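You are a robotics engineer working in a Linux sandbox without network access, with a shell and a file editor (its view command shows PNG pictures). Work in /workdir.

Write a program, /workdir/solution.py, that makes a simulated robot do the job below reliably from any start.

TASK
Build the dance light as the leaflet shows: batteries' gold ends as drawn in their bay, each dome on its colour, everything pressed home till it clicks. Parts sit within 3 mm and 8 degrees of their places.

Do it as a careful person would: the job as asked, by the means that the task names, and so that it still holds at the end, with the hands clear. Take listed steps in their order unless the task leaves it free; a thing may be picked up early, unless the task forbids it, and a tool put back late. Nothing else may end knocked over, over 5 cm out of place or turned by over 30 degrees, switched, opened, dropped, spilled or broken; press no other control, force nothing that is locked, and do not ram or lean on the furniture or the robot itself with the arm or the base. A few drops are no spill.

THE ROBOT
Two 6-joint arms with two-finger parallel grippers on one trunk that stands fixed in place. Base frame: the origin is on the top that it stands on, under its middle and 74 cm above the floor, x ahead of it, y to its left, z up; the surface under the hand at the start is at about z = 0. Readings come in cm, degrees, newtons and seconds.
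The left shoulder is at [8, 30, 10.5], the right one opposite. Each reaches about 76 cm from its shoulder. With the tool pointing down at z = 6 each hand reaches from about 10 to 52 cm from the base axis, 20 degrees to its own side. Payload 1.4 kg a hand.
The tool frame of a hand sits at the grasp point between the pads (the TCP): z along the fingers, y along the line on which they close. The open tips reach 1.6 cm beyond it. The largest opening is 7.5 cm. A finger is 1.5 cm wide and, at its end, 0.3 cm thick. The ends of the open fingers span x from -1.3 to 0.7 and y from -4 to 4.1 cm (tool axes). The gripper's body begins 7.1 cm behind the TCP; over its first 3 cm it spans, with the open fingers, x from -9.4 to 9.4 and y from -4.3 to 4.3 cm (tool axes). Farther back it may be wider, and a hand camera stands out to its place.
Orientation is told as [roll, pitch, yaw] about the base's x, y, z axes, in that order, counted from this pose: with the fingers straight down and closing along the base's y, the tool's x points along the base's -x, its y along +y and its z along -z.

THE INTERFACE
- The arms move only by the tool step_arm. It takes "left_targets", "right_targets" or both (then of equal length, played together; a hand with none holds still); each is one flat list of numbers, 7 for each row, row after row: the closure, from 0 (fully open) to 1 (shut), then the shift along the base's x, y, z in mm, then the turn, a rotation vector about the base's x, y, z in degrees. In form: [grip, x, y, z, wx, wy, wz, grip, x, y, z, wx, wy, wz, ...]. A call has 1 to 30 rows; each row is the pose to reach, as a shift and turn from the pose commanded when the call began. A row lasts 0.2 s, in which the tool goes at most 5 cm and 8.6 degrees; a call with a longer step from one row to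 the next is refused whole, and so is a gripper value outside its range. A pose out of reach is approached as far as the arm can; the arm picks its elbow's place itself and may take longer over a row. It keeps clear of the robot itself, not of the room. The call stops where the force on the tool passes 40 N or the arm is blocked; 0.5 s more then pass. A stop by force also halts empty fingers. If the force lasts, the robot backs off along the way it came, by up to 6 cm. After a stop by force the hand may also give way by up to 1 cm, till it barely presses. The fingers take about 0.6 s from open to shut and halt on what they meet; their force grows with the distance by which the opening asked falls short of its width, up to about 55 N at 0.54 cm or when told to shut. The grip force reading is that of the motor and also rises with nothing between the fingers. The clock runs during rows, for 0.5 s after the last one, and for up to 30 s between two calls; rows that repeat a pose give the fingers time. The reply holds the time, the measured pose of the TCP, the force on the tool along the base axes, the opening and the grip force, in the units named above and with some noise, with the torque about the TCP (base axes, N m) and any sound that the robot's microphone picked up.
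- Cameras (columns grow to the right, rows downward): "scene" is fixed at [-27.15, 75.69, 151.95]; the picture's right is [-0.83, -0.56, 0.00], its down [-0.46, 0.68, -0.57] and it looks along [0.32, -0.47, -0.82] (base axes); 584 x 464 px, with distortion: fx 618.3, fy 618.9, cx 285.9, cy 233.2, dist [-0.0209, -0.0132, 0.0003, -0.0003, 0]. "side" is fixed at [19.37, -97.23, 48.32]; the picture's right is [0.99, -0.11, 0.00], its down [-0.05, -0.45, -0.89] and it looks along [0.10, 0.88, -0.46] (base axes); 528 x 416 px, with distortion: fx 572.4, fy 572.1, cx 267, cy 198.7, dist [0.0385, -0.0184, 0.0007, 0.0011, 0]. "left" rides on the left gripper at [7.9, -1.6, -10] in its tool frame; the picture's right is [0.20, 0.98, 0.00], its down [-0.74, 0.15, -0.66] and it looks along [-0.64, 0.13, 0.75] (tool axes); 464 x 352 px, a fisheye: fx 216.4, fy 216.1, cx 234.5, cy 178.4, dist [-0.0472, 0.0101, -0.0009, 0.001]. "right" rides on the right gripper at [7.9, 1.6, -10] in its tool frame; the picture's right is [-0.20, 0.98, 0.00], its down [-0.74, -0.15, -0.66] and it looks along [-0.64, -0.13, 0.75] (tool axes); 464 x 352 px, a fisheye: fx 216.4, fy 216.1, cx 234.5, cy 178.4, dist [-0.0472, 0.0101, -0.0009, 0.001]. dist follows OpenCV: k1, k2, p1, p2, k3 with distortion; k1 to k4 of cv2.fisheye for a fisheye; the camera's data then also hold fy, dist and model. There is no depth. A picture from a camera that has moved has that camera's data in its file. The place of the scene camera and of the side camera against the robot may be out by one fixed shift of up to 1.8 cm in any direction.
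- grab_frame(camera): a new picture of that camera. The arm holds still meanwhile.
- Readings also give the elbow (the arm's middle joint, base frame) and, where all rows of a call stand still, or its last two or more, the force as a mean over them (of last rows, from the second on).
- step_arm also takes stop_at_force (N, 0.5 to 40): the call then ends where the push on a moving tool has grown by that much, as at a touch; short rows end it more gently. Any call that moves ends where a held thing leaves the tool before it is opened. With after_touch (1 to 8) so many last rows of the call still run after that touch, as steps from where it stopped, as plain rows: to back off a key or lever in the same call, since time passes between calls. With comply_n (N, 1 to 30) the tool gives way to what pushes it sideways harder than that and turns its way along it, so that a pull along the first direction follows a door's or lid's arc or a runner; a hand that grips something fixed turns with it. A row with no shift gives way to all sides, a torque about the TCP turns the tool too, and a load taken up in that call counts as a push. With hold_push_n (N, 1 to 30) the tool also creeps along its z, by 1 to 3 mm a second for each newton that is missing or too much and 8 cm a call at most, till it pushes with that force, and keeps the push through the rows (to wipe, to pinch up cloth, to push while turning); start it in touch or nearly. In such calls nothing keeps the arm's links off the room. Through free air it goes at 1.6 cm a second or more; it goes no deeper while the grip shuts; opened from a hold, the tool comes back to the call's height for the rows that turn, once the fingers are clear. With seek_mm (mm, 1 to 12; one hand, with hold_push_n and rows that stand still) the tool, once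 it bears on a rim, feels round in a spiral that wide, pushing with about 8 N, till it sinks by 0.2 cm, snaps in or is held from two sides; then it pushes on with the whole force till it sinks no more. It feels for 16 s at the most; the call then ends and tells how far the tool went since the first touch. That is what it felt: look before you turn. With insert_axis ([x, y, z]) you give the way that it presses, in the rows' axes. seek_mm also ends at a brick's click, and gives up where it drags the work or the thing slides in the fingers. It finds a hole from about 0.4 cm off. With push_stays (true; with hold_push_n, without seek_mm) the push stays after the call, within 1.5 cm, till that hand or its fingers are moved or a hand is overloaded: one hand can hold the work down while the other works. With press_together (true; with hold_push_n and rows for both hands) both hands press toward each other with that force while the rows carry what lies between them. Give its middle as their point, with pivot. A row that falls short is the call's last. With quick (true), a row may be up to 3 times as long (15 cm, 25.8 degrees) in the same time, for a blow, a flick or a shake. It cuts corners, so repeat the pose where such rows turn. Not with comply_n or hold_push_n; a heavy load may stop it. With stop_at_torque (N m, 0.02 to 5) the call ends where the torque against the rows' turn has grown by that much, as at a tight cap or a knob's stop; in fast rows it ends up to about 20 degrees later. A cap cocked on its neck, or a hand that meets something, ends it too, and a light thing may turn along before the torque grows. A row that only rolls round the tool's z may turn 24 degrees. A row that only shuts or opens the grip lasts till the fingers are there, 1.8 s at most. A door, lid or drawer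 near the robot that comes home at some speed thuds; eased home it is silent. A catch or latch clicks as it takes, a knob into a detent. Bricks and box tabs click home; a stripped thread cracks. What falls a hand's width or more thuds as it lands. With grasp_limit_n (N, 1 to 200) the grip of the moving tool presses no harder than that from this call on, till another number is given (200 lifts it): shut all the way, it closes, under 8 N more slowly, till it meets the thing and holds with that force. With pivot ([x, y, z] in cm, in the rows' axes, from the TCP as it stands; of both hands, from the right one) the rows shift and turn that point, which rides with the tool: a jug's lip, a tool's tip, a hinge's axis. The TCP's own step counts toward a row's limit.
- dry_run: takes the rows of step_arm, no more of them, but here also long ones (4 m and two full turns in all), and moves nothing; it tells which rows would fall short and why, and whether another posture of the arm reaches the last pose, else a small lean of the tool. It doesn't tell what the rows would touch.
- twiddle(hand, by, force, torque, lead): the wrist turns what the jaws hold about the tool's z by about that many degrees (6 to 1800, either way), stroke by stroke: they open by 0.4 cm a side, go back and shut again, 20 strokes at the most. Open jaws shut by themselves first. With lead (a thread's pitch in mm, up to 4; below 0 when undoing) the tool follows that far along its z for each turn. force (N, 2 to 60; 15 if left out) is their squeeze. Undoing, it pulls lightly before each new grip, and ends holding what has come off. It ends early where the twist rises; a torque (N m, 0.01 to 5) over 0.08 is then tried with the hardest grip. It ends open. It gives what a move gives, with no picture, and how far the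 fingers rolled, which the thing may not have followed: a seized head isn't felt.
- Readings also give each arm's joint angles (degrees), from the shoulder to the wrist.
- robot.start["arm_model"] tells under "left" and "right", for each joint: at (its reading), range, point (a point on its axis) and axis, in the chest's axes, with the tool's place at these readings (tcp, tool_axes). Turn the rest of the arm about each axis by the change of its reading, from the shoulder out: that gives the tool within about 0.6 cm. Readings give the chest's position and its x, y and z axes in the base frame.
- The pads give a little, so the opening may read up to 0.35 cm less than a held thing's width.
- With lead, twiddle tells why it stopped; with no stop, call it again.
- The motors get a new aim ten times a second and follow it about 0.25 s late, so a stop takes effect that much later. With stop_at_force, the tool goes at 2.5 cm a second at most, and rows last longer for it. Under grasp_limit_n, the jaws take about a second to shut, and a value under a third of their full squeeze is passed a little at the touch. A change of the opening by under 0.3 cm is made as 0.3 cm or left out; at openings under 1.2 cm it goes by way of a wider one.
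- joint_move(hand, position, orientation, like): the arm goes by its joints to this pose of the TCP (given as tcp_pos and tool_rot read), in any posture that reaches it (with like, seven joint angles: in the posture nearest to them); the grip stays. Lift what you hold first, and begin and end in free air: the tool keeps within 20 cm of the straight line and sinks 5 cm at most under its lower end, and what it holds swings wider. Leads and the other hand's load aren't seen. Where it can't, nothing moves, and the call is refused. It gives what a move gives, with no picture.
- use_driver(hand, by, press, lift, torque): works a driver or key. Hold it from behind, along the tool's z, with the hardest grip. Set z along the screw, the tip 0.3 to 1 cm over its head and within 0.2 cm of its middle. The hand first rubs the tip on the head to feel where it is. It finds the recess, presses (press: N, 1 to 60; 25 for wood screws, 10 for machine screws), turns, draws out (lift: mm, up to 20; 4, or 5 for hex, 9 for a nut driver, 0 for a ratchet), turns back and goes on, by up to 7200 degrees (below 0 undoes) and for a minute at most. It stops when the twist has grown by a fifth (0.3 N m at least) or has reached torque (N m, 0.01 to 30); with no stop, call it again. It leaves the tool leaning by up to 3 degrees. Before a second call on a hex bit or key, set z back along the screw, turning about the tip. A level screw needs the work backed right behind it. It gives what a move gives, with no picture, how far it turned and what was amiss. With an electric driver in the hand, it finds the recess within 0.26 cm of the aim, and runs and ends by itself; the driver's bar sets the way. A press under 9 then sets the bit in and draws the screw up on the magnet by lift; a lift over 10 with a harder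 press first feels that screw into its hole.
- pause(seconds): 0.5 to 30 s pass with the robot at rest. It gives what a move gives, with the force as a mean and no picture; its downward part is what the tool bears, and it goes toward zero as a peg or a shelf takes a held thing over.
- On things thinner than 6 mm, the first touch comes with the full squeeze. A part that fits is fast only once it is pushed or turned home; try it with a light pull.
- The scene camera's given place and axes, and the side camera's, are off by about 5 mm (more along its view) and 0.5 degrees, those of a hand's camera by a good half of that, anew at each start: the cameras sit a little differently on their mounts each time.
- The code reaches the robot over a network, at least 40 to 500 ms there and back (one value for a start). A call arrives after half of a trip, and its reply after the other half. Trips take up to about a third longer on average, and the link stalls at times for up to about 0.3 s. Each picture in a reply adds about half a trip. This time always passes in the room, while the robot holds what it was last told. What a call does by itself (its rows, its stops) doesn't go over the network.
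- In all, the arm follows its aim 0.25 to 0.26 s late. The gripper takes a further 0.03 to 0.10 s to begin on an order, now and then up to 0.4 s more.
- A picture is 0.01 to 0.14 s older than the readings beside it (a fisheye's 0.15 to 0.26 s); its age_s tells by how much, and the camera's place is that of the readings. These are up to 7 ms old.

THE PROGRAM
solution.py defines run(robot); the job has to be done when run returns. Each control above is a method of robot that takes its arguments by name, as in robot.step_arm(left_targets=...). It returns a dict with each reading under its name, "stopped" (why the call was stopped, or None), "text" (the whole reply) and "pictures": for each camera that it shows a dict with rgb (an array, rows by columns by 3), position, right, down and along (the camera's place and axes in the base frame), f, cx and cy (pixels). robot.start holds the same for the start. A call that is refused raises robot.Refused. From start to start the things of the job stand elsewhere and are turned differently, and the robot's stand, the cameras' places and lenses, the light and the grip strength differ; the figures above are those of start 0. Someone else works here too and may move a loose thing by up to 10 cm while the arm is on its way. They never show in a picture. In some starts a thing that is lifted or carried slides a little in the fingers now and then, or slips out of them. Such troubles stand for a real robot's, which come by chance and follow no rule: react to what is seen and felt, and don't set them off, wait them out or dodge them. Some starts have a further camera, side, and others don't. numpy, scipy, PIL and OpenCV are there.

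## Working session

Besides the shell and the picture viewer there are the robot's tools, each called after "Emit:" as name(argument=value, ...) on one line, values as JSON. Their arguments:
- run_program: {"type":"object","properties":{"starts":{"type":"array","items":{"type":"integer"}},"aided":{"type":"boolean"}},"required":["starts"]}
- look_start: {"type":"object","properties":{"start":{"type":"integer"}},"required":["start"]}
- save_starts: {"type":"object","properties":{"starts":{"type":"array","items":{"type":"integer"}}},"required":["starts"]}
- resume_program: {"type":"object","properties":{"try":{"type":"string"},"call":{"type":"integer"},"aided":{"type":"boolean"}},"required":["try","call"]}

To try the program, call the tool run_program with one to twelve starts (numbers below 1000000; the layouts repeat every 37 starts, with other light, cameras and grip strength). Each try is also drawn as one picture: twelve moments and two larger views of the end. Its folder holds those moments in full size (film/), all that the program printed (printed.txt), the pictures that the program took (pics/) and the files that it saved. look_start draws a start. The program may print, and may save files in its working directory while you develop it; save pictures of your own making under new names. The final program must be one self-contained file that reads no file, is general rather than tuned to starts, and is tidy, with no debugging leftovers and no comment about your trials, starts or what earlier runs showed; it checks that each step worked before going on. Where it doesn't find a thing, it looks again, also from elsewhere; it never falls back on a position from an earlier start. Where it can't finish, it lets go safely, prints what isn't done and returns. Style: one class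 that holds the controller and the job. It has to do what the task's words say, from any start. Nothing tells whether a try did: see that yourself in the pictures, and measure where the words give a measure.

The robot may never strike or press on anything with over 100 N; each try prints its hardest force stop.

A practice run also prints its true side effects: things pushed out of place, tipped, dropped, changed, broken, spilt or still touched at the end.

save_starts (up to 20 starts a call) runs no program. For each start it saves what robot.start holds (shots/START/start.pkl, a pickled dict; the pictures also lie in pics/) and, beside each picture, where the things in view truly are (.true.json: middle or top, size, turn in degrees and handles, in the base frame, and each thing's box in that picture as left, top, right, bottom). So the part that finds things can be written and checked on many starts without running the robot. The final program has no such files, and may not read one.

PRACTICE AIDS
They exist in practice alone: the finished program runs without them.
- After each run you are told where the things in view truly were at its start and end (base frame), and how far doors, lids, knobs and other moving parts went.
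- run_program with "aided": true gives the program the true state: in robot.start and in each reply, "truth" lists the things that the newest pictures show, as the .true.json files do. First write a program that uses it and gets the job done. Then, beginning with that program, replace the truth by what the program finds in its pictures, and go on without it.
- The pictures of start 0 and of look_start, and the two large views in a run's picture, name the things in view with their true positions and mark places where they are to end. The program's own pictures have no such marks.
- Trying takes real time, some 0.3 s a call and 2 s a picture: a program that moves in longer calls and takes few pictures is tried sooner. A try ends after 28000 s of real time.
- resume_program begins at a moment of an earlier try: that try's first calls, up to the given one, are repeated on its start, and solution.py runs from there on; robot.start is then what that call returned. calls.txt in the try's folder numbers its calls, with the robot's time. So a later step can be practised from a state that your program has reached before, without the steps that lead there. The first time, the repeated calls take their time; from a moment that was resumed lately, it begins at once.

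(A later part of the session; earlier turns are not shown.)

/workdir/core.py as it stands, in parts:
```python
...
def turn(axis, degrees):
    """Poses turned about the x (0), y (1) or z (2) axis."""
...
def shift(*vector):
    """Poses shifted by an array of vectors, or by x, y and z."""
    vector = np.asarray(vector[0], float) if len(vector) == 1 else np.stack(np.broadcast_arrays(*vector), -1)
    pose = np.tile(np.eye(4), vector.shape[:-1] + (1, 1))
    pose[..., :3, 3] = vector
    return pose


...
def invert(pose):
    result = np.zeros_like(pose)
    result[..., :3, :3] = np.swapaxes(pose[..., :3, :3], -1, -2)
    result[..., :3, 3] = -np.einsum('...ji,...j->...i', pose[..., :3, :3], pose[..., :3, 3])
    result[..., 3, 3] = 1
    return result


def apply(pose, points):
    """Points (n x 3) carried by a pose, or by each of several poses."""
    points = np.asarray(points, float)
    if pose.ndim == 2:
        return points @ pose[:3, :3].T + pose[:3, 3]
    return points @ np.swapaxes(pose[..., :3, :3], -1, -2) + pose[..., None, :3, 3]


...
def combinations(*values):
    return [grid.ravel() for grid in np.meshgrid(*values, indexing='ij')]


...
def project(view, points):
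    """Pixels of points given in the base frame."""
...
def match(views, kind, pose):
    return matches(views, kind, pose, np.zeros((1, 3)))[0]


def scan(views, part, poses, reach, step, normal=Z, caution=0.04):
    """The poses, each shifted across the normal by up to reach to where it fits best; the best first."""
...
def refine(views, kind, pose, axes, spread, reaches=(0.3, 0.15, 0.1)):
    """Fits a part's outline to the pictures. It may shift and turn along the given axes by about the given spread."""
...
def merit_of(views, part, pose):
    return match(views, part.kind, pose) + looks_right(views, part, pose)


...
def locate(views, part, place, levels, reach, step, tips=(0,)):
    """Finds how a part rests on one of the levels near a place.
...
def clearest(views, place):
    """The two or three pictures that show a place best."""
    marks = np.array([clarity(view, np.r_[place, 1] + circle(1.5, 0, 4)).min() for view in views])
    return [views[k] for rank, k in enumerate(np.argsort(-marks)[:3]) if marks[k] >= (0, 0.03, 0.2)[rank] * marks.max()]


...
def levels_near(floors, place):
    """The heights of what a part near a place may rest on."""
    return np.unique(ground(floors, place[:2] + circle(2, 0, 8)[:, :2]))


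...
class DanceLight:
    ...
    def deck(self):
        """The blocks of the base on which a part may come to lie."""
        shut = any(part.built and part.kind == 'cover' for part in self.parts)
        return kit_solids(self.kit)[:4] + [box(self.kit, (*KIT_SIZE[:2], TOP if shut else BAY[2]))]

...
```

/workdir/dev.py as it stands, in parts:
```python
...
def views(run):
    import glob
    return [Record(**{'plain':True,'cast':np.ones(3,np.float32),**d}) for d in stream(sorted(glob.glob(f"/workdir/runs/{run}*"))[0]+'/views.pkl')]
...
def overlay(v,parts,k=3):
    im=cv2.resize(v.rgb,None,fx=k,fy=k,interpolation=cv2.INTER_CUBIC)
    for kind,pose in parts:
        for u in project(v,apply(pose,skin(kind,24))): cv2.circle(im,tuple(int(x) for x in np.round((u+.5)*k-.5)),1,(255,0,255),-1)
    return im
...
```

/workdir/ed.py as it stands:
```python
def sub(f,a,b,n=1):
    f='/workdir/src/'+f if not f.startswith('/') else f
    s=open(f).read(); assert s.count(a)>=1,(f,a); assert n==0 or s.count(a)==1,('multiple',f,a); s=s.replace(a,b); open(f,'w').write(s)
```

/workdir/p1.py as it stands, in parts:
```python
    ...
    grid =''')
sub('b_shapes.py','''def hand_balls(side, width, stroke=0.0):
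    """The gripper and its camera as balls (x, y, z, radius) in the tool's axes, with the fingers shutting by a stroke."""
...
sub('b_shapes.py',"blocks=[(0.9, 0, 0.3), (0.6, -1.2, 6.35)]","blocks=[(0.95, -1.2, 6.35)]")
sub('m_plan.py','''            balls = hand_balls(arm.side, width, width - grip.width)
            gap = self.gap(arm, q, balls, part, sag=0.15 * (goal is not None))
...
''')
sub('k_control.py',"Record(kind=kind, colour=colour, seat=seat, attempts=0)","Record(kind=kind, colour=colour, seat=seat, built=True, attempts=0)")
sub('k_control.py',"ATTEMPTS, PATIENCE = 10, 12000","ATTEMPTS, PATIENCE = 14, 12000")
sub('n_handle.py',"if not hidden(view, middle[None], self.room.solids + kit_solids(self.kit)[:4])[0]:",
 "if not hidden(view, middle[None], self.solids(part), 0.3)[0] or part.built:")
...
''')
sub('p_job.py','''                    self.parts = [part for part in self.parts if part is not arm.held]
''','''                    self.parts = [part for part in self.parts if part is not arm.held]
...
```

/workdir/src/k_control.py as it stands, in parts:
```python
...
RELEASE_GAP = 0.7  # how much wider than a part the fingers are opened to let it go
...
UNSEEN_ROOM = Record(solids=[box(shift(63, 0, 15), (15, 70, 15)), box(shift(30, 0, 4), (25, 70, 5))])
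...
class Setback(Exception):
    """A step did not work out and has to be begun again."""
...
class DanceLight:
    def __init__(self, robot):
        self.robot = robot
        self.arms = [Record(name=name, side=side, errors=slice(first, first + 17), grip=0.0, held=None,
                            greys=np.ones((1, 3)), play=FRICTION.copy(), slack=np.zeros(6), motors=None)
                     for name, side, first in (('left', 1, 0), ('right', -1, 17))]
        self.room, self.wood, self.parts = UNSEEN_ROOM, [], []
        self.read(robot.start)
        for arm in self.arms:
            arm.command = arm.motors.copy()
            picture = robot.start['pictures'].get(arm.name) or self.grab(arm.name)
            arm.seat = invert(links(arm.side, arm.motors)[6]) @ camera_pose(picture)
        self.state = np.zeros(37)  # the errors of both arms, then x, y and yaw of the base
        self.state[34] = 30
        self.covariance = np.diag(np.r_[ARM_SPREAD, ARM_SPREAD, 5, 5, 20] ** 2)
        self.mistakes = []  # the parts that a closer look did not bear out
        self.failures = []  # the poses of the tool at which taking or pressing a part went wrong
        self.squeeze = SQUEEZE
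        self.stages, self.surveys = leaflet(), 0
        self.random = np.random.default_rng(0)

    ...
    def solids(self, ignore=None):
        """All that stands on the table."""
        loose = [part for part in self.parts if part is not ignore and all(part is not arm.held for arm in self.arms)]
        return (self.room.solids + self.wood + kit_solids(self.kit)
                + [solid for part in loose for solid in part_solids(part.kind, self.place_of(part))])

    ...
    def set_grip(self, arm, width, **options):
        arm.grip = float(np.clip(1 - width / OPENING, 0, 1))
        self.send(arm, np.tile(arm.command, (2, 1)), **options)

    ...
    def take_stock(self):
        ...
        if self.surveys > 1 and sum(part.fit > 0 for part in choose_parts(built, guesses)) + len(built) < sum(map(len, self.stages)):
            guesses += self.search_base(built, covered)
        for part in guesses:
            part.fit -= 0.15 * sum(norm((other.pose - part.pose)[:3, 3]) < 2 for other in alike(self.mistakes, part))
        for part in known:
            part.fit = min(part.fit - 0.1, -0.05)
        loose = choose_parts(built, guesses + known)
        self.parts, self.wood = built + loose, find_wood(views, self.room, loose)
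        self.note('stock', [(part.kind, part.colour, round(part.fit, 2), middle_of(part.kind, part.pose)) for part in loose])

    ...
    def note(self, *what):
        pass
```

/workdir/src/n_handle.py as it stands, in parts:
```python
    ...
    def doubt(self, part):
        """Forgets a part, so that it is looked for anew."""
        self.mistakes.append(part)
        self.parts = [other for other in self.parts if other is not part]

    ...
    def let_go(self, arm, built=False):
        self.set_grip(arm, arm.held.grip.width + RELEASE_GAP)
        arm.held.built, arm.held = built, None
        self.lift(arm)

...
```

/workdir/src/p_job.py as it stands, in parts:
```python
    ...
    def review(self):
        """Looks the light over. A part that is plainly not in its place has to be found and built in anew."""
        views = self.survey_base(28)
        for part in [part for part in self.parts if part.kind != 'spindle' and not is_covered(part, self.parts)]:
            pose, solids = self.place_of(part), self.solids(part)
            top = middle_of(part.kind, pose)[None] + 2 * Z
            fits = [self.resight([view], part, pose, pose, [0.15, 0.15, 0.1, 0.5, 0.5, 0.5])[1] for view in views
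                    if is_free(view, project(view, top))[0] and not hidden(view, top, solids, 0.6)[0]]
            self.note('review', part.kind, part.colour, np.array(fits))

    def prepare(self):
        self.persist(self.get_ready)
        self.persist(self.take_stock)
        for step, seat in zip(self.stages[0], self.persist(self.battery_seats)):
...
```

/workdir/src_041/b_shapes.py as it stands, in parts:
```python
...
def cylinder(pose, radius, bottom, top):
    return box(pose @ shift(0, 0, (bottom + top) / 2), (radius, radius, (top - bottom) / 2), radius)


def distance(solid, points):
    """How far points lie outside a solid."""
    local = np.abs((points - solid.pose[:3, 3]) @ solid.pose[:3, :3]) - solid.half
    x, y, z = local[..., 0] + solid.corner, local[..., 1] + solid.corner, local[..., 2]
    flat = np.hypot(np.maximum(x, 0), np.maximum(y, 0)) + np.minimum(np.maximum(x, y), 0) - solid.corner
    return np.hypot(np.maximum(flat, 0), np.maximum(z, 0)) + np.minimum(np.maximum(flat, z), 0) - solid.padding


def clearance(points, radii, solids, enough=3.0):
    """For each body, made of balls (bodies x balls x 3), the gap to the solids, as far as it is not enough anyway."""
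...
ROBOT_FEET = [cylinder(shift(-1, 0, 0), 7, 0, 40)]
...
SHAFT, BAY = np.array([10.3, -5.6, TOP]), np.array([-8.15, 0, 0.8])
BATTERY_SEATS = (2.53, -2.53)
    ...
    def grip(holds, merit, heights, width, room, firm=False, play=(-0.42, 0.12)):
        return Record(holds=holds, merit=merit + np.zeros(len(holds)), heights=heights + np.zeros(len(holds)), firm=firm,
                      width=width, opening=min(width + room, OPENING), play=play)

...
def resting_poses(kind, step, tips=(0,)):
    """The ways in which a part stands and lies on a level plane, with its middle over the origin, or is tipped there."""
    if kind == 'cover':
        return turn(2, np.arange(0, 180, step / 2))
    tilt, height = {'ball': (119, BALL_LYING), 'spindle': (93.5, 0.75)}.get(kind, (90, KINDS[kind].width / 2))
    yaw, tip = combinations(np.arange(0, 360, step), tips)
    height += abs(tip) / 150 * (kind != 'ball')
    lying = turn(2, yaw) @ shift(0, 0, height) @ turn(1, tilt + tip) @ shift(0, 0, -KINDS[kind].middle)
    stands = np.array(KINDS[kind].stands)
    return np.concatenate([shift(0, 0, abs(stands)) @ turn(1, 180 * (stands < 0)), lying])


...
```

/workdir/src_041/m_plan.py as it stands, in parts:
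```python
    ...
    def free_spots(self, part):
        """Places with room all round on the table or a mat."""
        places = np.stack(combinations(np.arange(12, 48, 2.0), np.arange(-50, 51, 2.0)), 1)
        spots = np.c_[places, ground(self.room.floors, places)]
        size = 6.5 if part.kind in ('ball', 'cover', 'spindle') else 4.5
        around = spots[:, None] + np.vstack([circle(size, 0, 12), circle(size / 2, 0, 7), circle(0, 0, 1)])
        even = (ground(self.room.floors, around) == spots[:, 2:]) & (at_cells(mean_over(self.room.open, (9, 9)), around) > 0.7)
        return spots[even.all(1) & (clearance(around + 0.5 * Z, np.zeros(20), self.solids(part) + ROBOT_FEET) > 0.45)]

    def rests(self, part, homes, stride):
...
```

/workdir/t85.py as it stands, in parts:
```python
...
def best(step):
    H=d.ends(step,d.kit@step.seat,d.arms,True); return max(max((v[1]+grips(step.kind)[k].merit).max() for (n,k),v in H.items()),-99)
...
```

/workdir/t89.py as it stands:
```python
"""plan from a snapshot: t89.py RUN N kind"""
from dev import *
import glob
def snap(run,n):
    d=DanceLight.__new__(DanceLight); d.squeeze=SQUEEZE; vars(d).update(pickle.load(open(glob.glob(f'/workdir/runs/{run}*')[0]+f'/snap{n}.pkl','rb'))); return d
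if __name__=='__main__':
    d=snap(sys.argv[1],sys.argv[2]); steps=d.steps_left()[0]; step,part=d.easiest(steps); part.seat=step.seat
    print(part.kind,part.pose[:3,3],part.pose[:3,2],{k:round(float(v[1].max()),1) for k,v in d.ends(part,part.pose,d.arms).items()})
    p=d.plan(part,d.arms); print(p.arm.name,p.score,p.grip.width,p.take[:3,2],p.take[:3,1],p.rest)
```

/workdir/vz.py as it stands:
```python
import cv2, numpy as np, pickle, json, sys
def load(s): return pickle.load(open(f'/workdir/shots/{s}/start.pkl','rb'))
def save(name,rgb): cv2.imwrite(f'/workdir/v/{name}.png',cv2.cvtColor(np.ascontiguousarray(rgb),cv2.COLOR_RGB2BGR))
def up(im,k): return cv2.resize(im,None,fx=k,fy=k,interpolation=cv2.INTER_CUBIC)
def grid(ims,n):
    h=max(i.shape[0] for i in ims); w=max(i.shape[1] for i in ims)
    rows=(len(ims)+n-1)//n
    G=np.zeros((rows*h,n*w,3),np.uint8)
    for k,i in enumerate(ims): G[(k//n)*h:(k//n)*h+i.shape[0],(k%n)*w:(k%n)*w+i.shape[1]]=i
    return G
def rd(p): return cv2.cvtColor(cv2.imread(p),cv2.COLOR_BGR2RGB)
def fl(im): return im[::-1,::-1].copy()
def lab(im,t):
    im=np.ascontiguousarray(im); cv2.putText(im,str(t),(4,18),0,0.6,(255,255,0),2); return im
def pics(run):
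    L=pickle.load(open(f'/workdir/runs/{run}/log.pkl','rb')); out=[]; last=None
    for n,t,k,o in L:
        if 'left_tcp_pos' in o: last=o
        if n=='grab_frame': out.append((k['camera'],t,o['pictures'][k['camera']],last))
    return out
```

```bash
cd /workdir; cat dev.py; cat t91.py; grep -n "inspect\|Setback\|stock\|=====" runs/042_start79/log.txt | sed -n 1,30p | cut -c1-220; ls runs/042_start79 | head -30
```

```text
"""development harness: logs all calls, prints notes"""
import sys, pickle, time, traceback
sys.path.insert(0,'/workdir')
import core
from core import *
np.set_printoptions(precision=2,suppress=True,linewidth=200)
class Spy:
    def __init__(s,r):
        s._r=r; s.start=r.start; s.Refused=r.Refused; s.n=0; s.truth=r.start.get('truth'); s.f=open('calls.pkl','wb')
    def __getattr__(s,name):
        def call(**k):
            o=getattr(s._r,name)(**k); s.n+=1
            if o.get('truth'): s.truth=o['truth']
            pickle.dump((s.n,name,k,{a:b for a,b in o.items() if a!='pictures'}),s.f); s.f.flush()
            return o
        return call
class Dev(DanceLight):
    def __init__(s,robot):
        core.print=s.say; cv2.setNumThreads(1)
        s.vf=open('views.pkl','wb'); s.nv=0; s.tag=''; s.t0=time.time()
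        super().__init__(Spy(robot))
    def note(s,*w):
        if not hasattr(s,'lf'): s.lf=open('log.txt','w')
        if w[0]=='kit':
            if abs(w[2][:3]).max()<.25 and s.robot.n>45: return
            w=(w[0],w[1],w[2],w[4])
        if w[0]=='stock': w=('stock',' '.join(f'{c or k}:{f}@{p[0]:.0f},{p[1]:.0f}' for k,c,f,p in w[1]))
        print(f"[{s.robot.n} {s.reply['time']:.0f}s]",*[(round(float(x),2) if isinstance(x,(float,np.floating)) else x) for x in w],flush=True,file=s.lf)
    def say(s,t):
        s.note(t); s.said=getattr(s,'said',0)+1
        if s.said<5 or not t.startswith('Setback'): print(f'[{s.robot.n}]',t[:110])
    def look(s,arm):
        v=super().look(arm); v.n=s.nv; s.nv+=1
        pickle.dump(dict(vars(v),arm=arm.name,q=arm.q,seat=arm.seat,width=arm.width,tag=s.tag,call=s.robot.n,state=s.state.copy(),truth=s.robot.truth,
            held=arm.held and dict(vars(arm.held))),s.vf); s.vf.flush()
        return v
    only=None; resume=None
    def prepare(s):
        if s.resume:
            run,n=s.resume; import glob
            vars(s).update(pickle.load(open(glob.glob(f'/workdir/runs/{run}*')[0]+f'/snap{n}.pkl','rb'))); s.read(s.robot.start)
            for a in s.arms: vars(a).setdefault('greys',np.ones((1,3)))
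        else: super().prepare()
    limit=4200
    def steps_left(s):
        L=super().steps_left()
        return [st for st in L if not s.only or st[0].kind in s.only]
    def persist(s,action):
        def guarded():
            if s.reply['time']>s.limit and action!=s.recover: s.note('DEV LIMIT'); raise Setback('dev limit')
            try: return action()
            except Setback: raise
            except Exception: s.note('TRACE',traceback.format_exc()); raise
        return super().persist(guarded)
    def do_one(s):
        pickle.dump({k:v for k,v in vars(s).items() if k not in('robot','lf','vf','reply','t0','nv')}|{'arms':[Record(**{**vars(a),'lens':Record(**{k:v for k,v in vars(a.lens).items() if k not in('looks','edges')})}) for a in s.arms]},open(f'snap{s.robot.n}.pkl','wb'))
        super().do_one()
    drops=(); dropping=False
    def stress(s,n,kinds=('battery','cover','bulb','bulb','dome','dome','knob','spindle','ball')):
        s.dr=np.random.default_rng(int(abs(s.robot.start['left_tcp_pos'][0]*1e4+s.robot.start['right_tcp_pos'][1]*1e6)))
        s.drops=[[str(k),int(s.dr.integers(0,{'battery':2,'bulb':6,'dome':6}.get(k,1)))] for k in s.dr.choice(kinds,n,replace=False)]
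        s.note('DROPS',s.drops)
    def bring_over(s,arm,leave):
        for d in s.drops:
            if d[0]==arm.held.kind and d[1]==sum(p.built for p in s.parts if p.kind==d[0]): s.dropping=True; s.drops.remove(d); break
        return super().bring_over(arm,leave)
    def travel(s,arm,goal):
        if not (s.dropping and arm.held): return super().travel(arm,goal)
        s.dropping=False; other=s.other(arm)
        if not is_parked(other): s.park(other)
        way=s.route(arm,goal); u=min(1,s.dr.uniform(.55,1.3))
        for c in way[:-1]: s.follow(arm,[c],3)
        s.follow(arm,[arm.q+u*(way[-1]-arm.q)],3)
        s.note('DROP',arm.held.kind,u,apply(invert(s.kit),s.place_of(arm.held)[:3,3]),s.place_of(arm.held)[:3,3])
        s.set_grip(arm,min(7.5,arm.width+1.6)); s.set_grip(arm,0)
        raise Setback('DROP '+arm.held.kind)
    def show(s,arm,*w):
        o=s.reply; T=s.tool(arm)
        s.note(*w,arm.name[0],'p',T[:3,3],'F',arm.force,'T',np.array(o[arm.name+'_torque']),'w',arm.width,o[arm.name+'_grip_force'],'cmd-q',arm.command-arm.motors,o['stopped'] or '')
    def save_state(s):
        pickle.dump((s.state,s.covariance,[(a.seat,a.slack,a.command,a.play,a.grip) for a in s.arms],s.robot.n),open('state.pkl','wb'))
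    def load_state(s,run):
        s.state,s.covariance,A,n=pickle.load(open(f'/workdir/runs/{run}/state.pkl','rb'))
        for a,x in zip(s.arms,A): a.seat,a.slack,a.command,a.play,a.grip=x; a.q=a.motors-a.slack
def stream(path):
    out=[]
    with open(path,'rb') as f:
        while True:
            try: out.append(pickle.load(f))
            except (EOFError,pickle.UnpicklingError): return out
def views(run):
    import glob
    return [Record(**{'plain':True,'cast':np.ones(3,np.float32),**d}) for d in stream(sorted(glob.glob(f"/workdir/runs/{run}*"))[0]+'/views.pkl')]
def calls(run):
    import glob
    return stream(sorted(glob.glob(f"/workdir/runs/{run}*"))[0]+'/calls.pkl')
def startup(d,gauge=True):
    for a in d.arms: d.follow(a,[PARKED])
    d.state[34:]=30,3,0
    if gauge:
        b=[t for t in d.robot.truth if 'base' in t['name']][0]
        K=shift(*b['centre'][:2],0)@turn(2,b['yaw']); d.state[34:]=*apply(K,HUB)[:2],b['yaw']; d.covariance[34:,34:]=np.diag([.03,.03,.3])**2
    d.room=[box(shift(63,5,15),(15,60,15)),box(shift(30,3,4),(25,55,5))]
    for a in d.arms:
        Q=d.viewpoints(a,[30,3,4],30); d.travel(a,Q[np.abs(Q-a.q).max(1).argmin()])
        d.sight_kit(a,d.look(a)); d.calibrate(a); d.travel(a,PARKED)
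def room0(d,dx=0,dy=0):
    d.ground=lambda p: np.where((abs(p[...,0]-35.75-dx)<14.75)&((abs(p[...,1]-19.5-dy)<10.5)|(abs(p[...,1]+33.5-dy)<10.5)),.8,0.)
    d.room=[box(shift(35.75+dx,19.5+dy,.4),(14.75,10.5,.4)),box(shift(35.75+dx,-33.5+dy,.4),(14.75,10.5,.4)),
            box(shift(53+dx,-3+dy,0)@turn(1,25)@shift(3,0,15),(3.5,21,16)),box(shift(48+dx,52+dy,5.5),(17,14,6)),box(shift(80+dx,0,20),(4,80,30))]
def closeup(d,a,P,reach,slant,n=1,tag='',gap=1.5):
    """n views at about that slant, spread in azimuth"""
    Q=np.vstack([d.viewpoints(a,P,reach,slant+8,4000,gap) for k in range(3)])
    C=(d.tool(a,Q)@a.seat)[:,:3,3]-P; s=angle_between(C,Z); k=s>slant-8; Q=Q[k]; C=C[k]
    if not len(Q): d.note('no view',tag); return
    ch=[np.abs(Q-a.q).max(1).argmin()]
    while len(ch)<n: ch.append(angle_between(C[:,None],C[ch]).min(1).argmax())
    for i in ch:
        d.tag=tag; d.travel(a,Q[i]); d.look(a)
def face(v,P,half=2.5,k=50,up=Z):
    """perspective view centred on P, plane through P square to the ray, k px/cm"""
    P=np.asarray(P,float); r=unit(P-v.pose[:3,3]); u=unit(up-r*(up@r)); x=np.cross(r,u)
    hx,hy=(half,half) if np.isscalar(half) else half
    a,b=np.meshgrid(np.arange(-hx,hx,1/k),np.arange(hy,-hy,-1/k))
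    return cv2.remap(v.rgb,project(v,P+a[...,None]*x+b[...,None]*u).astype(np.float32),None,cv2.INTER_CUBIC)
def plane(v,T,hx,hy,k=50):
    """picture on the x-y plane of pose T"""
    a,b=np.meshgrid(np.arange(-hx,hx,1/k),np.arange(hy,-hy,-1/k))
    return cv2.remap(v.rgb,project(v,T[:3,3]+a[...,None]*T[:3,0]+b[...,None]*T[:3,1]).astype(np.float32),None,cv2.INTER_CUBIC)
def ticks(im,k=50,g=1.0):
    im=(255*(im/255.)**g).astype(np.uint8); h,w=im.shape[:2]
    for i in range(-20,21):
        for j in range(-20,21):
            x,y=w//2+int(i*k),h//2+int(j*k)
            if 0<=x<w and 0<=y<h: cv2.circle(im,(x,y),2 if i==j==0 else 1,(255,0,255),-1)
    return im
def truth_parts(d,T=None):
    """parts from the truth (start 0 has the three unlisted ones added)"""
    T=T or json.load(open('/workdir/shots/0/pics/000_scene.true.json'))['things']; P=[]
    for t in T:
        n=t['name']; c=np.array(t['centre'],float); y=t['yaw']
        if 'base' in n: continue
        kind='cover' if 'cover' in n else 'battery' if 'battery' in n else 'bulb' if 'bulb' in n else 'dome' if 'dome' in n else 'knob' if 'wheel' in n else n
        if kind=='battery': pose=frame(c,turn(2,y)[:3,1])
        elif kind=='cover': pose=shift(c-[0,0,.9])@turn(2,y)
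        else: pose=frame(c,Z if t['tilt']<45 else turn(2,y)[:3,0])@shift(0,0,{'bulb':-.9,'dome':-1.7,'knob':-.9}[kind])
        P.append(Record(kind=kind,colour=n.split()[0] if kind=='dome' else None,pose=pose,built=False,seat=None,grasp=None))
    for kind,c in (('knob',(35.75,-44.1,.8)),('spindle',(38.1,-34.12,2.0)),('ball',(44.57,-29.1,5.3))):
        P.append(Record(kind=kind,colour=None,pose=shift(c),built=False,seat=None,grasp=None))
    return P
def overlay(v,parts,k=3):
    im=cv2.resize(v.rgb,None,fx=k,fy=k,interpolation=cv2.INTER_CUBIC)
    for kind,pose in parts:
        for u in project(v,apply(pose,skin(kind,24))): cv2.circle(im,tuple(int(x) for x in np.round((u+.5)*k-.5)),1,(255,0,255),-1)
    return im
import json
"""raw hand views at episodes: t91.py prefix start:call ..."""
from dev import *
import vz
ims=[]
for a in sys.argv[2:]:
    s,n=a.split(':'); v=[v for v in views(f'{sys.argv[1]}_start{s}') if v.call<=int(n)][-1]
    im=v.rgb.copy()
    if v.held:
        p=v.tool@v.held['grasp']; c=face(v,apply(p,0.6*Z),2.2,50); c=cv2.resize(c,(150,150)); im[:150,:150]=c
    ims.append(vz.lab(im,a))
vz.save('a',vz.grid(ims,3))
14:[121 214s] stock cover:0.52@27,26 knob:0.46@39,14 bulb:0.45@36,15 bulb:0.43@30,17 bulb:0.42@43,10 yellow:0.42@31,-42 red:0.39@53,-40 bulb:0.36@40,18 purple:0.33@17,-28 green:0.31@23,-35 orange:0.31@14,-38 blue:0.31@37
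16:[125 251s] ===== battery None [-8.15  2.53  2.1 ] [24.69 12.92  2.04]
17:[132 263s] inspect 2 [-0.09 -0.1  -0.03] [ 1.    0.02 -0.01] 0.59 0.34
18:[136 272s] inspect 3 [-0.08 -0.07 -0.08] [ 1.  0. -0.] 0.62 0.28
23:[153 308s] Setback: DROP battery
24:[232 476s] stock bulb:0.51@43,10 cover:0.51@27,26 bulb:0.46@46,32 bulb:0.46@36,15 red:0.4@53,-40 yellow:0.4@31,-42 bulb:0.38@40,18 purple:0.38@17,-28 orange:0.36@15,-38 bulb:0.35@30,17 knob:0.32@38,-39 green:0.32@23,-
25:[232 476s] ===== battery None [-8.15 -2.53  2.1 ] [31.56 -7.18  2.21]
26:[239 516s] inspect 2 [ 0.24  0.28 -0.1 ] [-0.43 -0.81 -0.4 ] 0.33 0.32
27:[243 524s] inspect 3 [-0.18  0.55 -0.16] [-0.52 -0.85  0.  ] 0.18 0.17
28:[243 524s] Setback: the battery is not where it was seen
29:[312 677s] stock cover:0.51@27,26 knob:0.47@39,14 bulb:0.45@36,15 bulb:0.42@40,18 bulb:0.42@43,10 yellow:0.41@31,-42 red:0.39@53,-40 bulb:0.37@46,32 bulb:0.37@30,17 orange:0.35@15,-38 blue:0.29@37,-45 spindle:0.27@37,
30:[312 677s] ===== battery None [-8.15  2.53  2.1 ] [25.05 33.99  1.25]
31:[319 717s] inspect 2 [ 0.25 -0.14  0.2 ] [-0.96 -0.26  0.  ] 0.68 0.44
32:[319 717s] Setback: there is no way to take the battery
33:[324 727s] ===== battery None [-8.15 -2.53  2.1 ] [ 30.25 -12.22   2.09]
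34:[331 744s] inspect 2 [-0.15 -0.06  0.01] [-0.28  0.96 -0.  ] 0.16 0.0
35:[331 744s] Setback: the battery is not where it was seen
36:[406 907s] stock bulb:0.53@46,32 bulb:0.51@40,18 bulb:0.49@36,15 cover:0.45@27,26 knob:0.45@39,14 bulb:0.4@43,10 red:0.39@53,-40 yellow:0.38@30,-42 bulb:0.36@30,17 purple:0.35@17,-28 orange:0.31@15,-38 spindle:0.22@37
37:[406 907s] ===== battery None [-8.15  2.53  2.1 ] [25.3  33.85  1.44]
38:[415 951s] inspect 2 [-0.11 -0.04 -0.01] [-0.96 -0.27 -0.01] 0.73 0.47
42:[443 1000s] inspect 2 [-0.23 -0.18  0.15] [ 0.5  -0.87 -0.01] 0.79 0.52
65:[557 1274s] Setback: the battery did not click home
67:[638 1450s] stock cover:0.51@27,26 bulb:0.48@36,15 knob:0.43@39,14 yellow:0.41@31,-42 bulb:0.41@43,10 red:0.38@53,-40 bulb:0.36@40,18 bulb:0.35@30,17 purple:0.34@17,-28 orange:0.33@15,-38 green:0.3@23,-35 battery:0.29
68:[638 1450s] ===== battery None [-8.15 -2.53  2.1 ] [37.67  2.37  1.31]
69:[645 1491s] inspect 2 [ 0.19  0.01 -0.15] [-0.89 -0.46  0.06] 0.65 0.42
77:[672 1541s] ===== battery None [-8.15  2.53  2.1 ] [ 21.67 -10.74   6.54]
78:[679 1552s] inspect 2 [ 0.03  0.02 -0.16] [-0.02 -0.01  1.  ] 0.27 0.25
79:[683 1561s] inspect 3 [ 0.04  0.03 -0.19] [-0.02 -0.01  1.  ] 0.09 0.08
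80:[683 1561s] Setback: the battery is not where it was seen
81:[756 1716s] stock cover:0.48@27,26 bulb:0.43@46,32 bulb:0.42@30,17 red:0.4@53,-40 bulb:0.39@43,10 yellow:0.36@30,-42 orange:0.35@14,-38 spindle:0.35@37,-34 knob:0.3@39,14 blue:0.3@37,-45 bulb:0.28@36,15 green:0.28@23,
calls.pkl
calls.txt
film
film.png
log.txt
pics
printed.txt
snap1031.pkl
snap1050.pkl
snap1131.pkl
snap1148.pkl
snap1183.pkl
snap125.pkl
snap1267.pkl
snap1293.pkl
snap1334.pkl
snap1412.pkl
snap1427.pkl
snap1463.pkl
snap1553.pkl
snap1570.pkl
snap161.pkl
snap1610.pkl
snap1699.pkl
snap1716.pkl
snap1752.pkl
snap1771.pkl
snap1847.pkl
snap1871.pkl
snap1986.pkl
```

```bash
cd /workdir; grep -n "inspect\|Setback\|=====\|DROP\|plan\|shut" runs/042_start91/log.txt | sed -n 1,40p | cut -c1-200; grep -n "=====\|gold\|snap" runs/042_start76/log.txt | sed -n 1,12p | cut -c1-160
```

```text
1:[0 0s] DROPS [['dome', 3], ['battery', 1]]
14:[127 231s] ===== battery None [-8.15 -2.53  2.1 ] [21.7  22.94  2.2 ]
15:[136 247s] inspect 2 [-0.08  0.   -0.01] [ 1.    0.01 -0.  ] 0.64 0.29
16:[136 247s] plan left True 6.57 2.6 [-0. -0. -1.] [-0.  0. -1.] [ 45.69  50.57  52.81  78.45  87.77 -84.18]
18:[146 265s] shut 2.46 [-0.05 -0.01  0.85]
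22:[164 296s] ===== battery None [-8.15  2.53  2.1 ] [21.64 28.5   2.17]
23:[173 311s] inspect 2 [-0.08 -0.01  0.01] [ 1.    0.01 -0.  ] 0.72 0.49
24:[173 311s] plan left [14.  14.   1.3] 6.26 2.6 [-0.34 -0.   -0.94] [-0.    0.34 -0.94] [ 73.67  13.24 120.62  67.33  93.5  -17.17]
26:[181 326s] shut 2.49 [0.04 0.08 0.76]
27:[203 361s] inspect 2 [-0.16  0.07  0.15] [-0. -1. -0.] 0.72 0.42
28:[203 361s] plan right True 8.91 2.6 [ 0.    0.18 -0.98] [ 0.11  0.14 -0.98] [ 36.67  35.83  77.94  61.71  88.1  -14.18]
30:[216 384s] shut 2.46 [-0.06 -0.05  0.77]
31:[220 392s] DROP battery 1 [-5.83  1.67  8.72] [37.96 -2.4   8.72]
32:[222 395s] Setback: DROP battery
34:[299 544s] ===== battery None [-8.15  2.53  2.1 ] [42.39 -0.59  2.05]
35:[306 584s] inspect 2 [-1.51  0.73  0.13] [-0.43 -0.8   0.41] 0.28 0.18
36:[309 590s] inspect 3 [-0.18  0.18  0.03] [-0.54 -0.84  0.01] 0.29 0.29
37:[313 599s] inspect 4 [-0.12  0.13  0.02] [-0.58 -0.82 -0.  ] 0.43 0.43
38:[313 599s] plan left [16.  14.   1.3] 4.77 2.6 [ 0.  0. -1.] [-0.  0. -1.] [ 71.93 -12.97 139.5   55.57  87.75 -79.57]
40:[323 621s] shut 2.49 [ 0.1  -0.05  0.88]
41:[343 655s] inspect 2 [-0.05  0.11  0.02] [-0.87 -0.49 -0.  ] 0.72 0.45
42:[343 655s] plan right True 7.29 2.6 [ 0.15  0.09 -0.98] [ 0.11  0.14 -0.98] [ 36.68  35.76  78.07  61.65  88.06 -14.12]
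44:[353 670s] shut 2.46 [0.04 0.08 0.91]
47:[368 701s] Setback: a battery has come loose
50:[396 753s] shut 0.0 [0.13 0.06 1.04]
51:[399 757s] Setback: the fingers missed the battery
52:[403 764s] ===== battery None [-8.15 -2.53  2.1 ] [ 41.86 -44.06   1.3 ]
53:[410 774s] inspect 2 [-0.09 -0.13  0.22] [0.5  0.87 0.01] 0.58 0.24
54:[414 781s] inspect 3 [-0.1  -0.11  0.23] [0.5  0.87 0.  ] 0.64 0.35
55:[414 781s] plan right True 2.49 2.6 [-0.17 -0.3  -0.94] [ 0.21  0.27 -0.94] [ 37.29  37.53  76.01  52.13  85.82 -12.77]
57:[424 799s] shut 2.46 [ 0.02 -0.04  0.95]
65:[452 858s] ===== battery None [-8.15  2.53  2.1 ] [42.35 -0.53  2.4 ]
66:[459 869s] inspect 2 [-0.03  0.02 -0.31] [-0.63 -0.78  0.  ] 0.54 0.54
67:[464 879s] inspect 3 [ 0.01  0.05 -0.32] [-0.63 -0.78  0.  ] 0.6 0.52
68:[464 879s] plan right [18.  12.   1.3] 3.25 2.6 [ 0.11  0.13 -0.99] [-0.15  0.09 -0.98] [ 74.12  39.03  72.69  70.55  80.71 -75.14]
69:[473 899s] shut 2.46 [ 0.04 -0.    1.13]
71:[492 927s] inspect 2 [-0.06 -0.15  0.01] [ 0.87 -0.5   0.  ] 0.71 0.43
72:[492 927s] plan right True 5.76 2.6 [-0.15  0.09 -0.98] [ 0.11  0.14 -0.98] [ 36.75  35.95  77.81  61.83  88.02 -14.13]
74:[500 941s] shut 2.46 [-0.03  0.05  0.79]
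77:[516 972s] Setback: a battery has come loose
14:[132 221s] gold [0.55 0.54]
15:[132 221s] ===== battery None [-8.15  2.53  2.1 ] [22.63 23.32  2.08]
24:[170 285s] snap battery None
26:[174 290s] ===== battery None [-8.15 -2.53  2.1 ] [25.49 28.69  2.  ]
40:[315 526s] ===== battery None [-8.15 -2.53  2.1 ] [32.74 -1.55  5.24]
49:[353 615s] snap battery None
55:[368 634s] snap battery None
57:[372 640s] ===== cover None [-8.15  0.    3.6 ] [27.8  36.34  0.92]
64:[400 683s] snap cover None
66:[404 688s] ===== bulb None [-2.4   0.    4.65] [36.34 19.71  1.5 ]
73:[438 770s] snap bulb None
75:[442 777s] ===== bulb None [5.4  4.5  4.65] [33.5  21.68  1.53]
```

```bash
cd /workdir; cat > t95.py <<'E'
from t89 import *
import vz
ims=[]
def rp(step,tips):
    yaw,tip=combinations(np.arange(0,360,step),tips)
    h=2.5*np.abs(np.sin(np.radians(tip)))+1.3*np.cos(np.radians(tip))
    return turn(2,yaw)@shift(0,0,h)@turn(1,90+tip)
for run,sn,a,b in (('042_start79',None,233,243),('042_start79',None,325,331),('042_start91',None,300,309),('042_start91',None,453,464)):
    import re
    ns=sorted(int(re.search(r'snap(\d+)',f).group(1)) for f in glob.glob(f'/workdir/runs/{run}/snap*'))
    d=snap(run,[n for n in ns if n>=b][0])
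    V=[v for v in views(run) if a<=v.call<=b]
    log=[l for l in open(f'/workdir/runs/{run}/log.txt') if '=====' in l and int(l[1:].split()[0])<=a][-1]
    place=np.array(re.findall(r'\[([^\[\]]*)\]',log)[-1].split(),float)
    part=Record(kind='battery',colour=None,pose=shift(place))
    lv=levels_near(d.room.floors+d.deck(),place)
    for W in (V[:2],V):
        t=time.time()
        poses=(shift(*place[:2],lv[:1])[:,None]@rp(20,(-60,-45,-30,30,45,60))).reshape(-1,4,4)
        out=[]
        for pose in scan(W,part,poses,2.2,0.15)[:4]:
            p=refine(W,'battery',pose,shift(pose[:3,3]),[0.3,0.3,0.3,12,12,12],(0.3,0.2,0.15,0.1))
            out.append((merit_of(W,part,p),match(W,'battery',p),p))
        out.sort(key=lambda x:-x[0]); m,f,p=out[0]
        print(run,a,len(W),lv,round(m,2),round(f,2),apply(invert(d.kit),p[:3,3]),p[:3,2],round(time.time()-t,1))
    for v in V[:3]:
        im=overlay(v,[('battery',p)],2); u=project(v,p[:3,3])*2; x,y=[int(np.clip(c-150,0,s-300)) for c,s in zip(u,im.shape[1::-1])]
        ims.append(vz.lab(np.ascontiguousarray(im[y:y+300,x:x+300]),f'{run[-2:]}:{v.call}'))
    while len(ims)%3: ims.append(np.zeros((300,300,3),np.uint8))
V=[v for v in views('042_start76') if 385<=v.call<=398 or 340<=v.call<=368]
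for v in V[-3:]: ims.append(vz.lab(cv2.resize(v.rgb[:,56:408],(300,300)),f'76:{v.call}'))
vz.save('a',vz.grid(ims,3))
E
export OMP_NUM_THREADS=1; python3 t95.py
```

```text
042_start79 233 2 [0.8] 0.08 0.21 [-8.02 -2.    3.45] [-0.28 -0.61 -0.74] 2.0
042_start79 233 3 [0.8] 0.1 0.25 [-8.62 -0.47  3.64] [-0.25  0.37 -0.89] 2.8
042_start79 325 2 [0.8 4. ] 0.36 0.58 [-9.26  3.16  3.16] [-0.04  0.74 -0.67] 1.9
042_start79 325 2 [0.8 4. ] 0.36 0.58 [-9.26  3.16  3.16] [-0.04  0.74 -0.67] 1.8
042_start91 300 2 [0.8] 0.32 0.48 [-6.77 -2.65  3.09] [-0.58 -0.77  0.27] 1.9
042_start91 300 3 [0.8] 0.26 0.37 [-6.8  -2.68  3.11] [-0.46 -0.76 -0.46] 2.8
042_start91 453 2 [0.8] 0.25 0.29 [-7.11 -1.57  3.15] [-0.11 -0.87 -0.48] 2.1
042_start91 453 3 [0.8] 0.3 0.3 [-7.8  -2.77  2.95] [-0.47 -0.81 -0.36] 2.9
```

View /workdir/v/a.png

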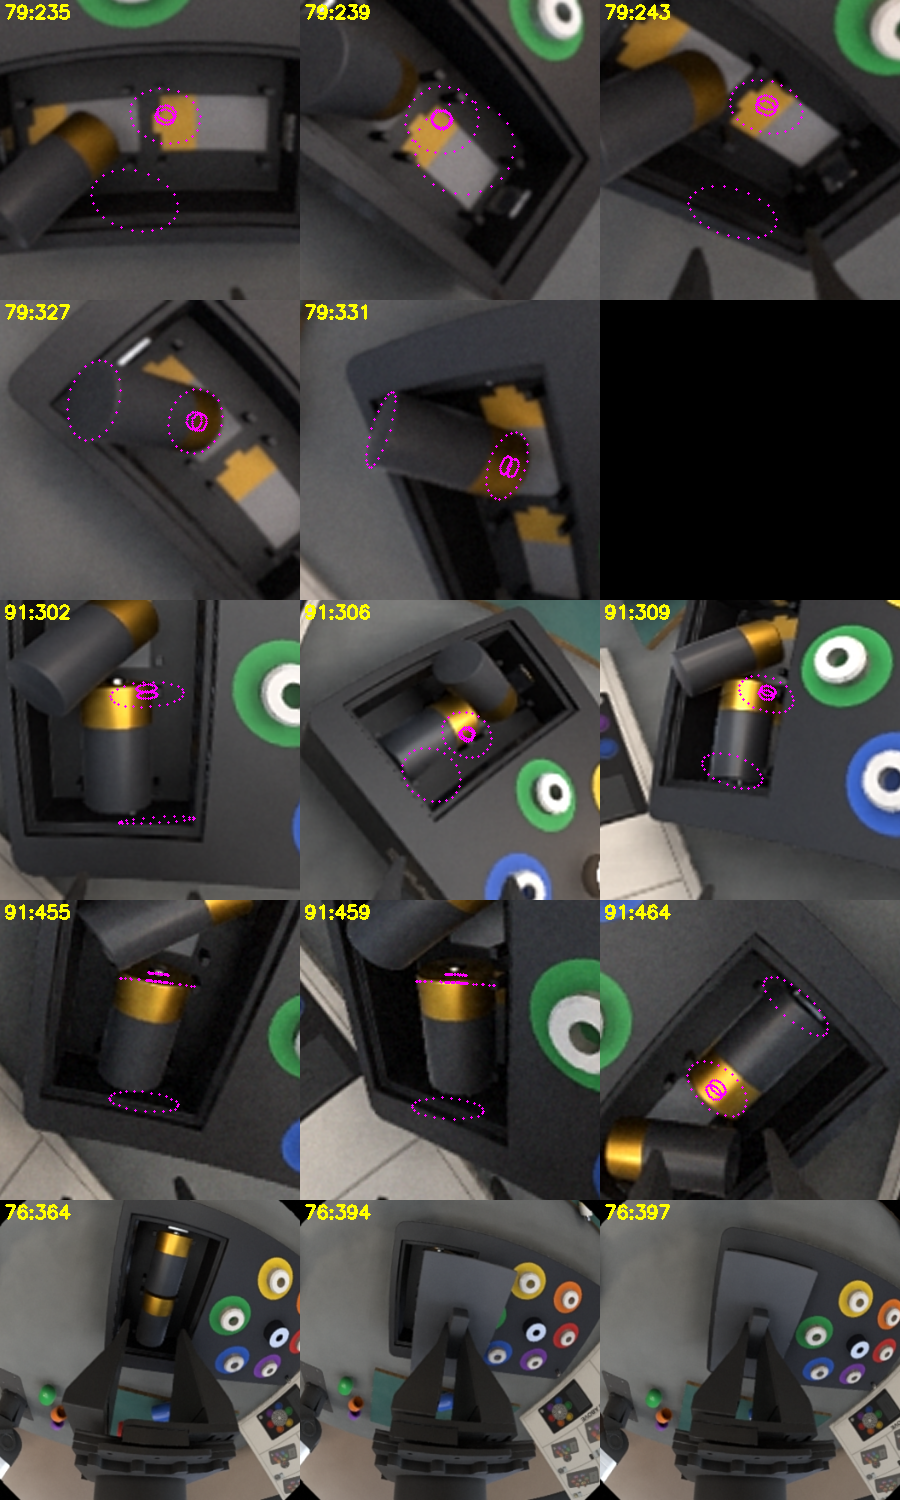

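```bash
cd /workdir; cp -r src src_042; cat > e1.py <<'E'
from ed import sub
sub('m_plan.py',"""        return spots[even.all(1) & (clearance(around + 0.5 * Z, np.zeros(20), self.solids(part) + ROBOT_FEET) > 0.45)]
""","""        things = [solid for solid in self.solids(part) if all(solid is not floor for floor in self.room.floors)]
        room = np.min([distance(solid, spots + 0.5 * Z) for solid in things + self.unseen + ROBOT_FEET], 0)
        return spots[even.all(1) & (room > size)]
""")
sub('k_control.py',"""        self.room, self.wood, self.parts = UNSEEN_ROOM, [], []
""","""        self.room, self.wood, self.parts = UNSEEN_ROOM, [], []
        self.unseen = []  # where a holder may be hidden under its part
""")
sub('k_control.py',"""        self.note('stock',""","""        self.unseen = [cylinder(shift(*part.pose[:2, 3], 0), 1.5, 0, 2) for part in loose if part.kind in ('battery', 'ball')]
        self.note('stock',""")
sub('n_handle.py',"""        self.set_grip(arm, arm.held.grip.width + RELEASE_GAP)
""","""        self.set_grip(arm, max(arm.width, arm.held.grip.width) + RELEASE_GAP)
""")
sub('p_job.py',"""            self.note('review', part.kind, part.colour, np.array(fits))
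""","""            self.note('review', part.kind, part.colour, np.array(fits))
            if len(fits) > 1 and max(fits) < 0.2:
                self.doubt(part)
                raise Setback('the %s is not in its place' % part.kind)
""")
sub('b_shapes.py',"""    height += abs(tip) / 150 * (kind != 'ball')
""","""    height += np.where(abs(tip) > 25, 1.35, abs(tip) / 150)  # tipped steeply, it stands on the rim of one end
""")
E
python3 e1.py; python3 build.py; cat > t96.py <<'E'
from t89 import *
import vz,re
ims=[]
for run,b in (('042_start79',232),('042_start79',312),('042_start79',406),('042_start91',299),('042_start76',315)):
    ns=sorted(int(re.search(r'snap(\d+)',f).group(1)) for f in glob.glob(f'/workdir/runs/{run}/snap*'))
    d=snap(run,[n for n in ns if n>=b][0])
    V=[v for v in views(run) if b-22<=v.call<=b][-4:]
    part=Record(kind='battery',colour=None); best=[]
    for seat in BATTERY_SEATS:
        place=apply(d.kit,BAY+seat*Y); t=time.time(); W=clearest(V,place[:2])
        p,f,l=locate(W,part,place,np.array([BAY[2]]),2.0,20,(-50,-30,0,30,50))
        print(run,b,[v.call for v in W],seat,round(f,2),round(match(W,'battery',p),2),apply(invert(d.kit),p[:3,3]),p[:3,2],round(time.time()-t,1)); best.append(('battery',p))
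    for v in clearest(V,apply(d.kit,BAY)[:2])[:2]:
        im=overlay(v,best,3); u=project(v,apply(d.kit,BAY+2*Z))*3; x,y=[int(np.clip(c-150,0,s-300)) for c,s in zip(u,im.shape[1::-1])]
        ims.append(vz.lab(np.ascontiguousarray(im[y:y+300,x:x+300]),f'{run[-2:]}:{v.call}'))
while len(ims)%4: ims.append(np.zeros((300,300,3),np.uint8))
vz.save('a',vz.grid(ims,4))
E
export OMP_NUM_THREADS=1; python3 t96.py
```

```text
042_start79 232 [222, 229] 2.53 0.22 0.33 [-9.17  3.13  3.5 ] [-0.41  0.76 -0.5 ] 2.0
042_start79 232 [226, 229, 222] -2.53 0.42 0.45 [-7.98 -2.49  2.05] [-0.5  -0.87 -0.01] 2.7
042_start79 312 [300, 309, 306] 2.53 0.25 0.37 [-9.6   2.87  2.07] [-0.47  0.88  0.  ] 3.0
042_start79 312 [300, 309, 306] -2.53 0.2 0.42 [-7.35 -1.45  3.47] [-0.52 -0.37  0.77] 2.7
042_start79 406 [401, 397] 2.53 0.22 0.52 [-9.65  3.56  3.34] [ 0.15 -0.85  0.51] 1.8
042_start79 406 [390, 397, 401] -2.53 0.33 0.46 [-7.95 -2.56  2.  ] [-0.48 -0.88  0.  ] 2.7
042_start91 299 [285, 295, 292] 2.53 0.35 0.39 [-9.13  1.32  2.08] [-1.   -0.01  0.  ] 2.8
042_start91 299 [292, 295] -2.53 0.53 0.64 [-7.55 -2.64  3.44] [-0.68 -0.53  0.5 ] 1.5
042_start76 315 [304, 312, 309] 2.53 0.49 0.54 [-8.16  2.64  2.11] [-0.19  0.98  0.  ] 2.6
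042_start76 315 [312, 304, 297] -2.53 0.2 0.36 [-8.1  -2.93  2.11] [-0.19  0.98  0.  ] 2.5
```

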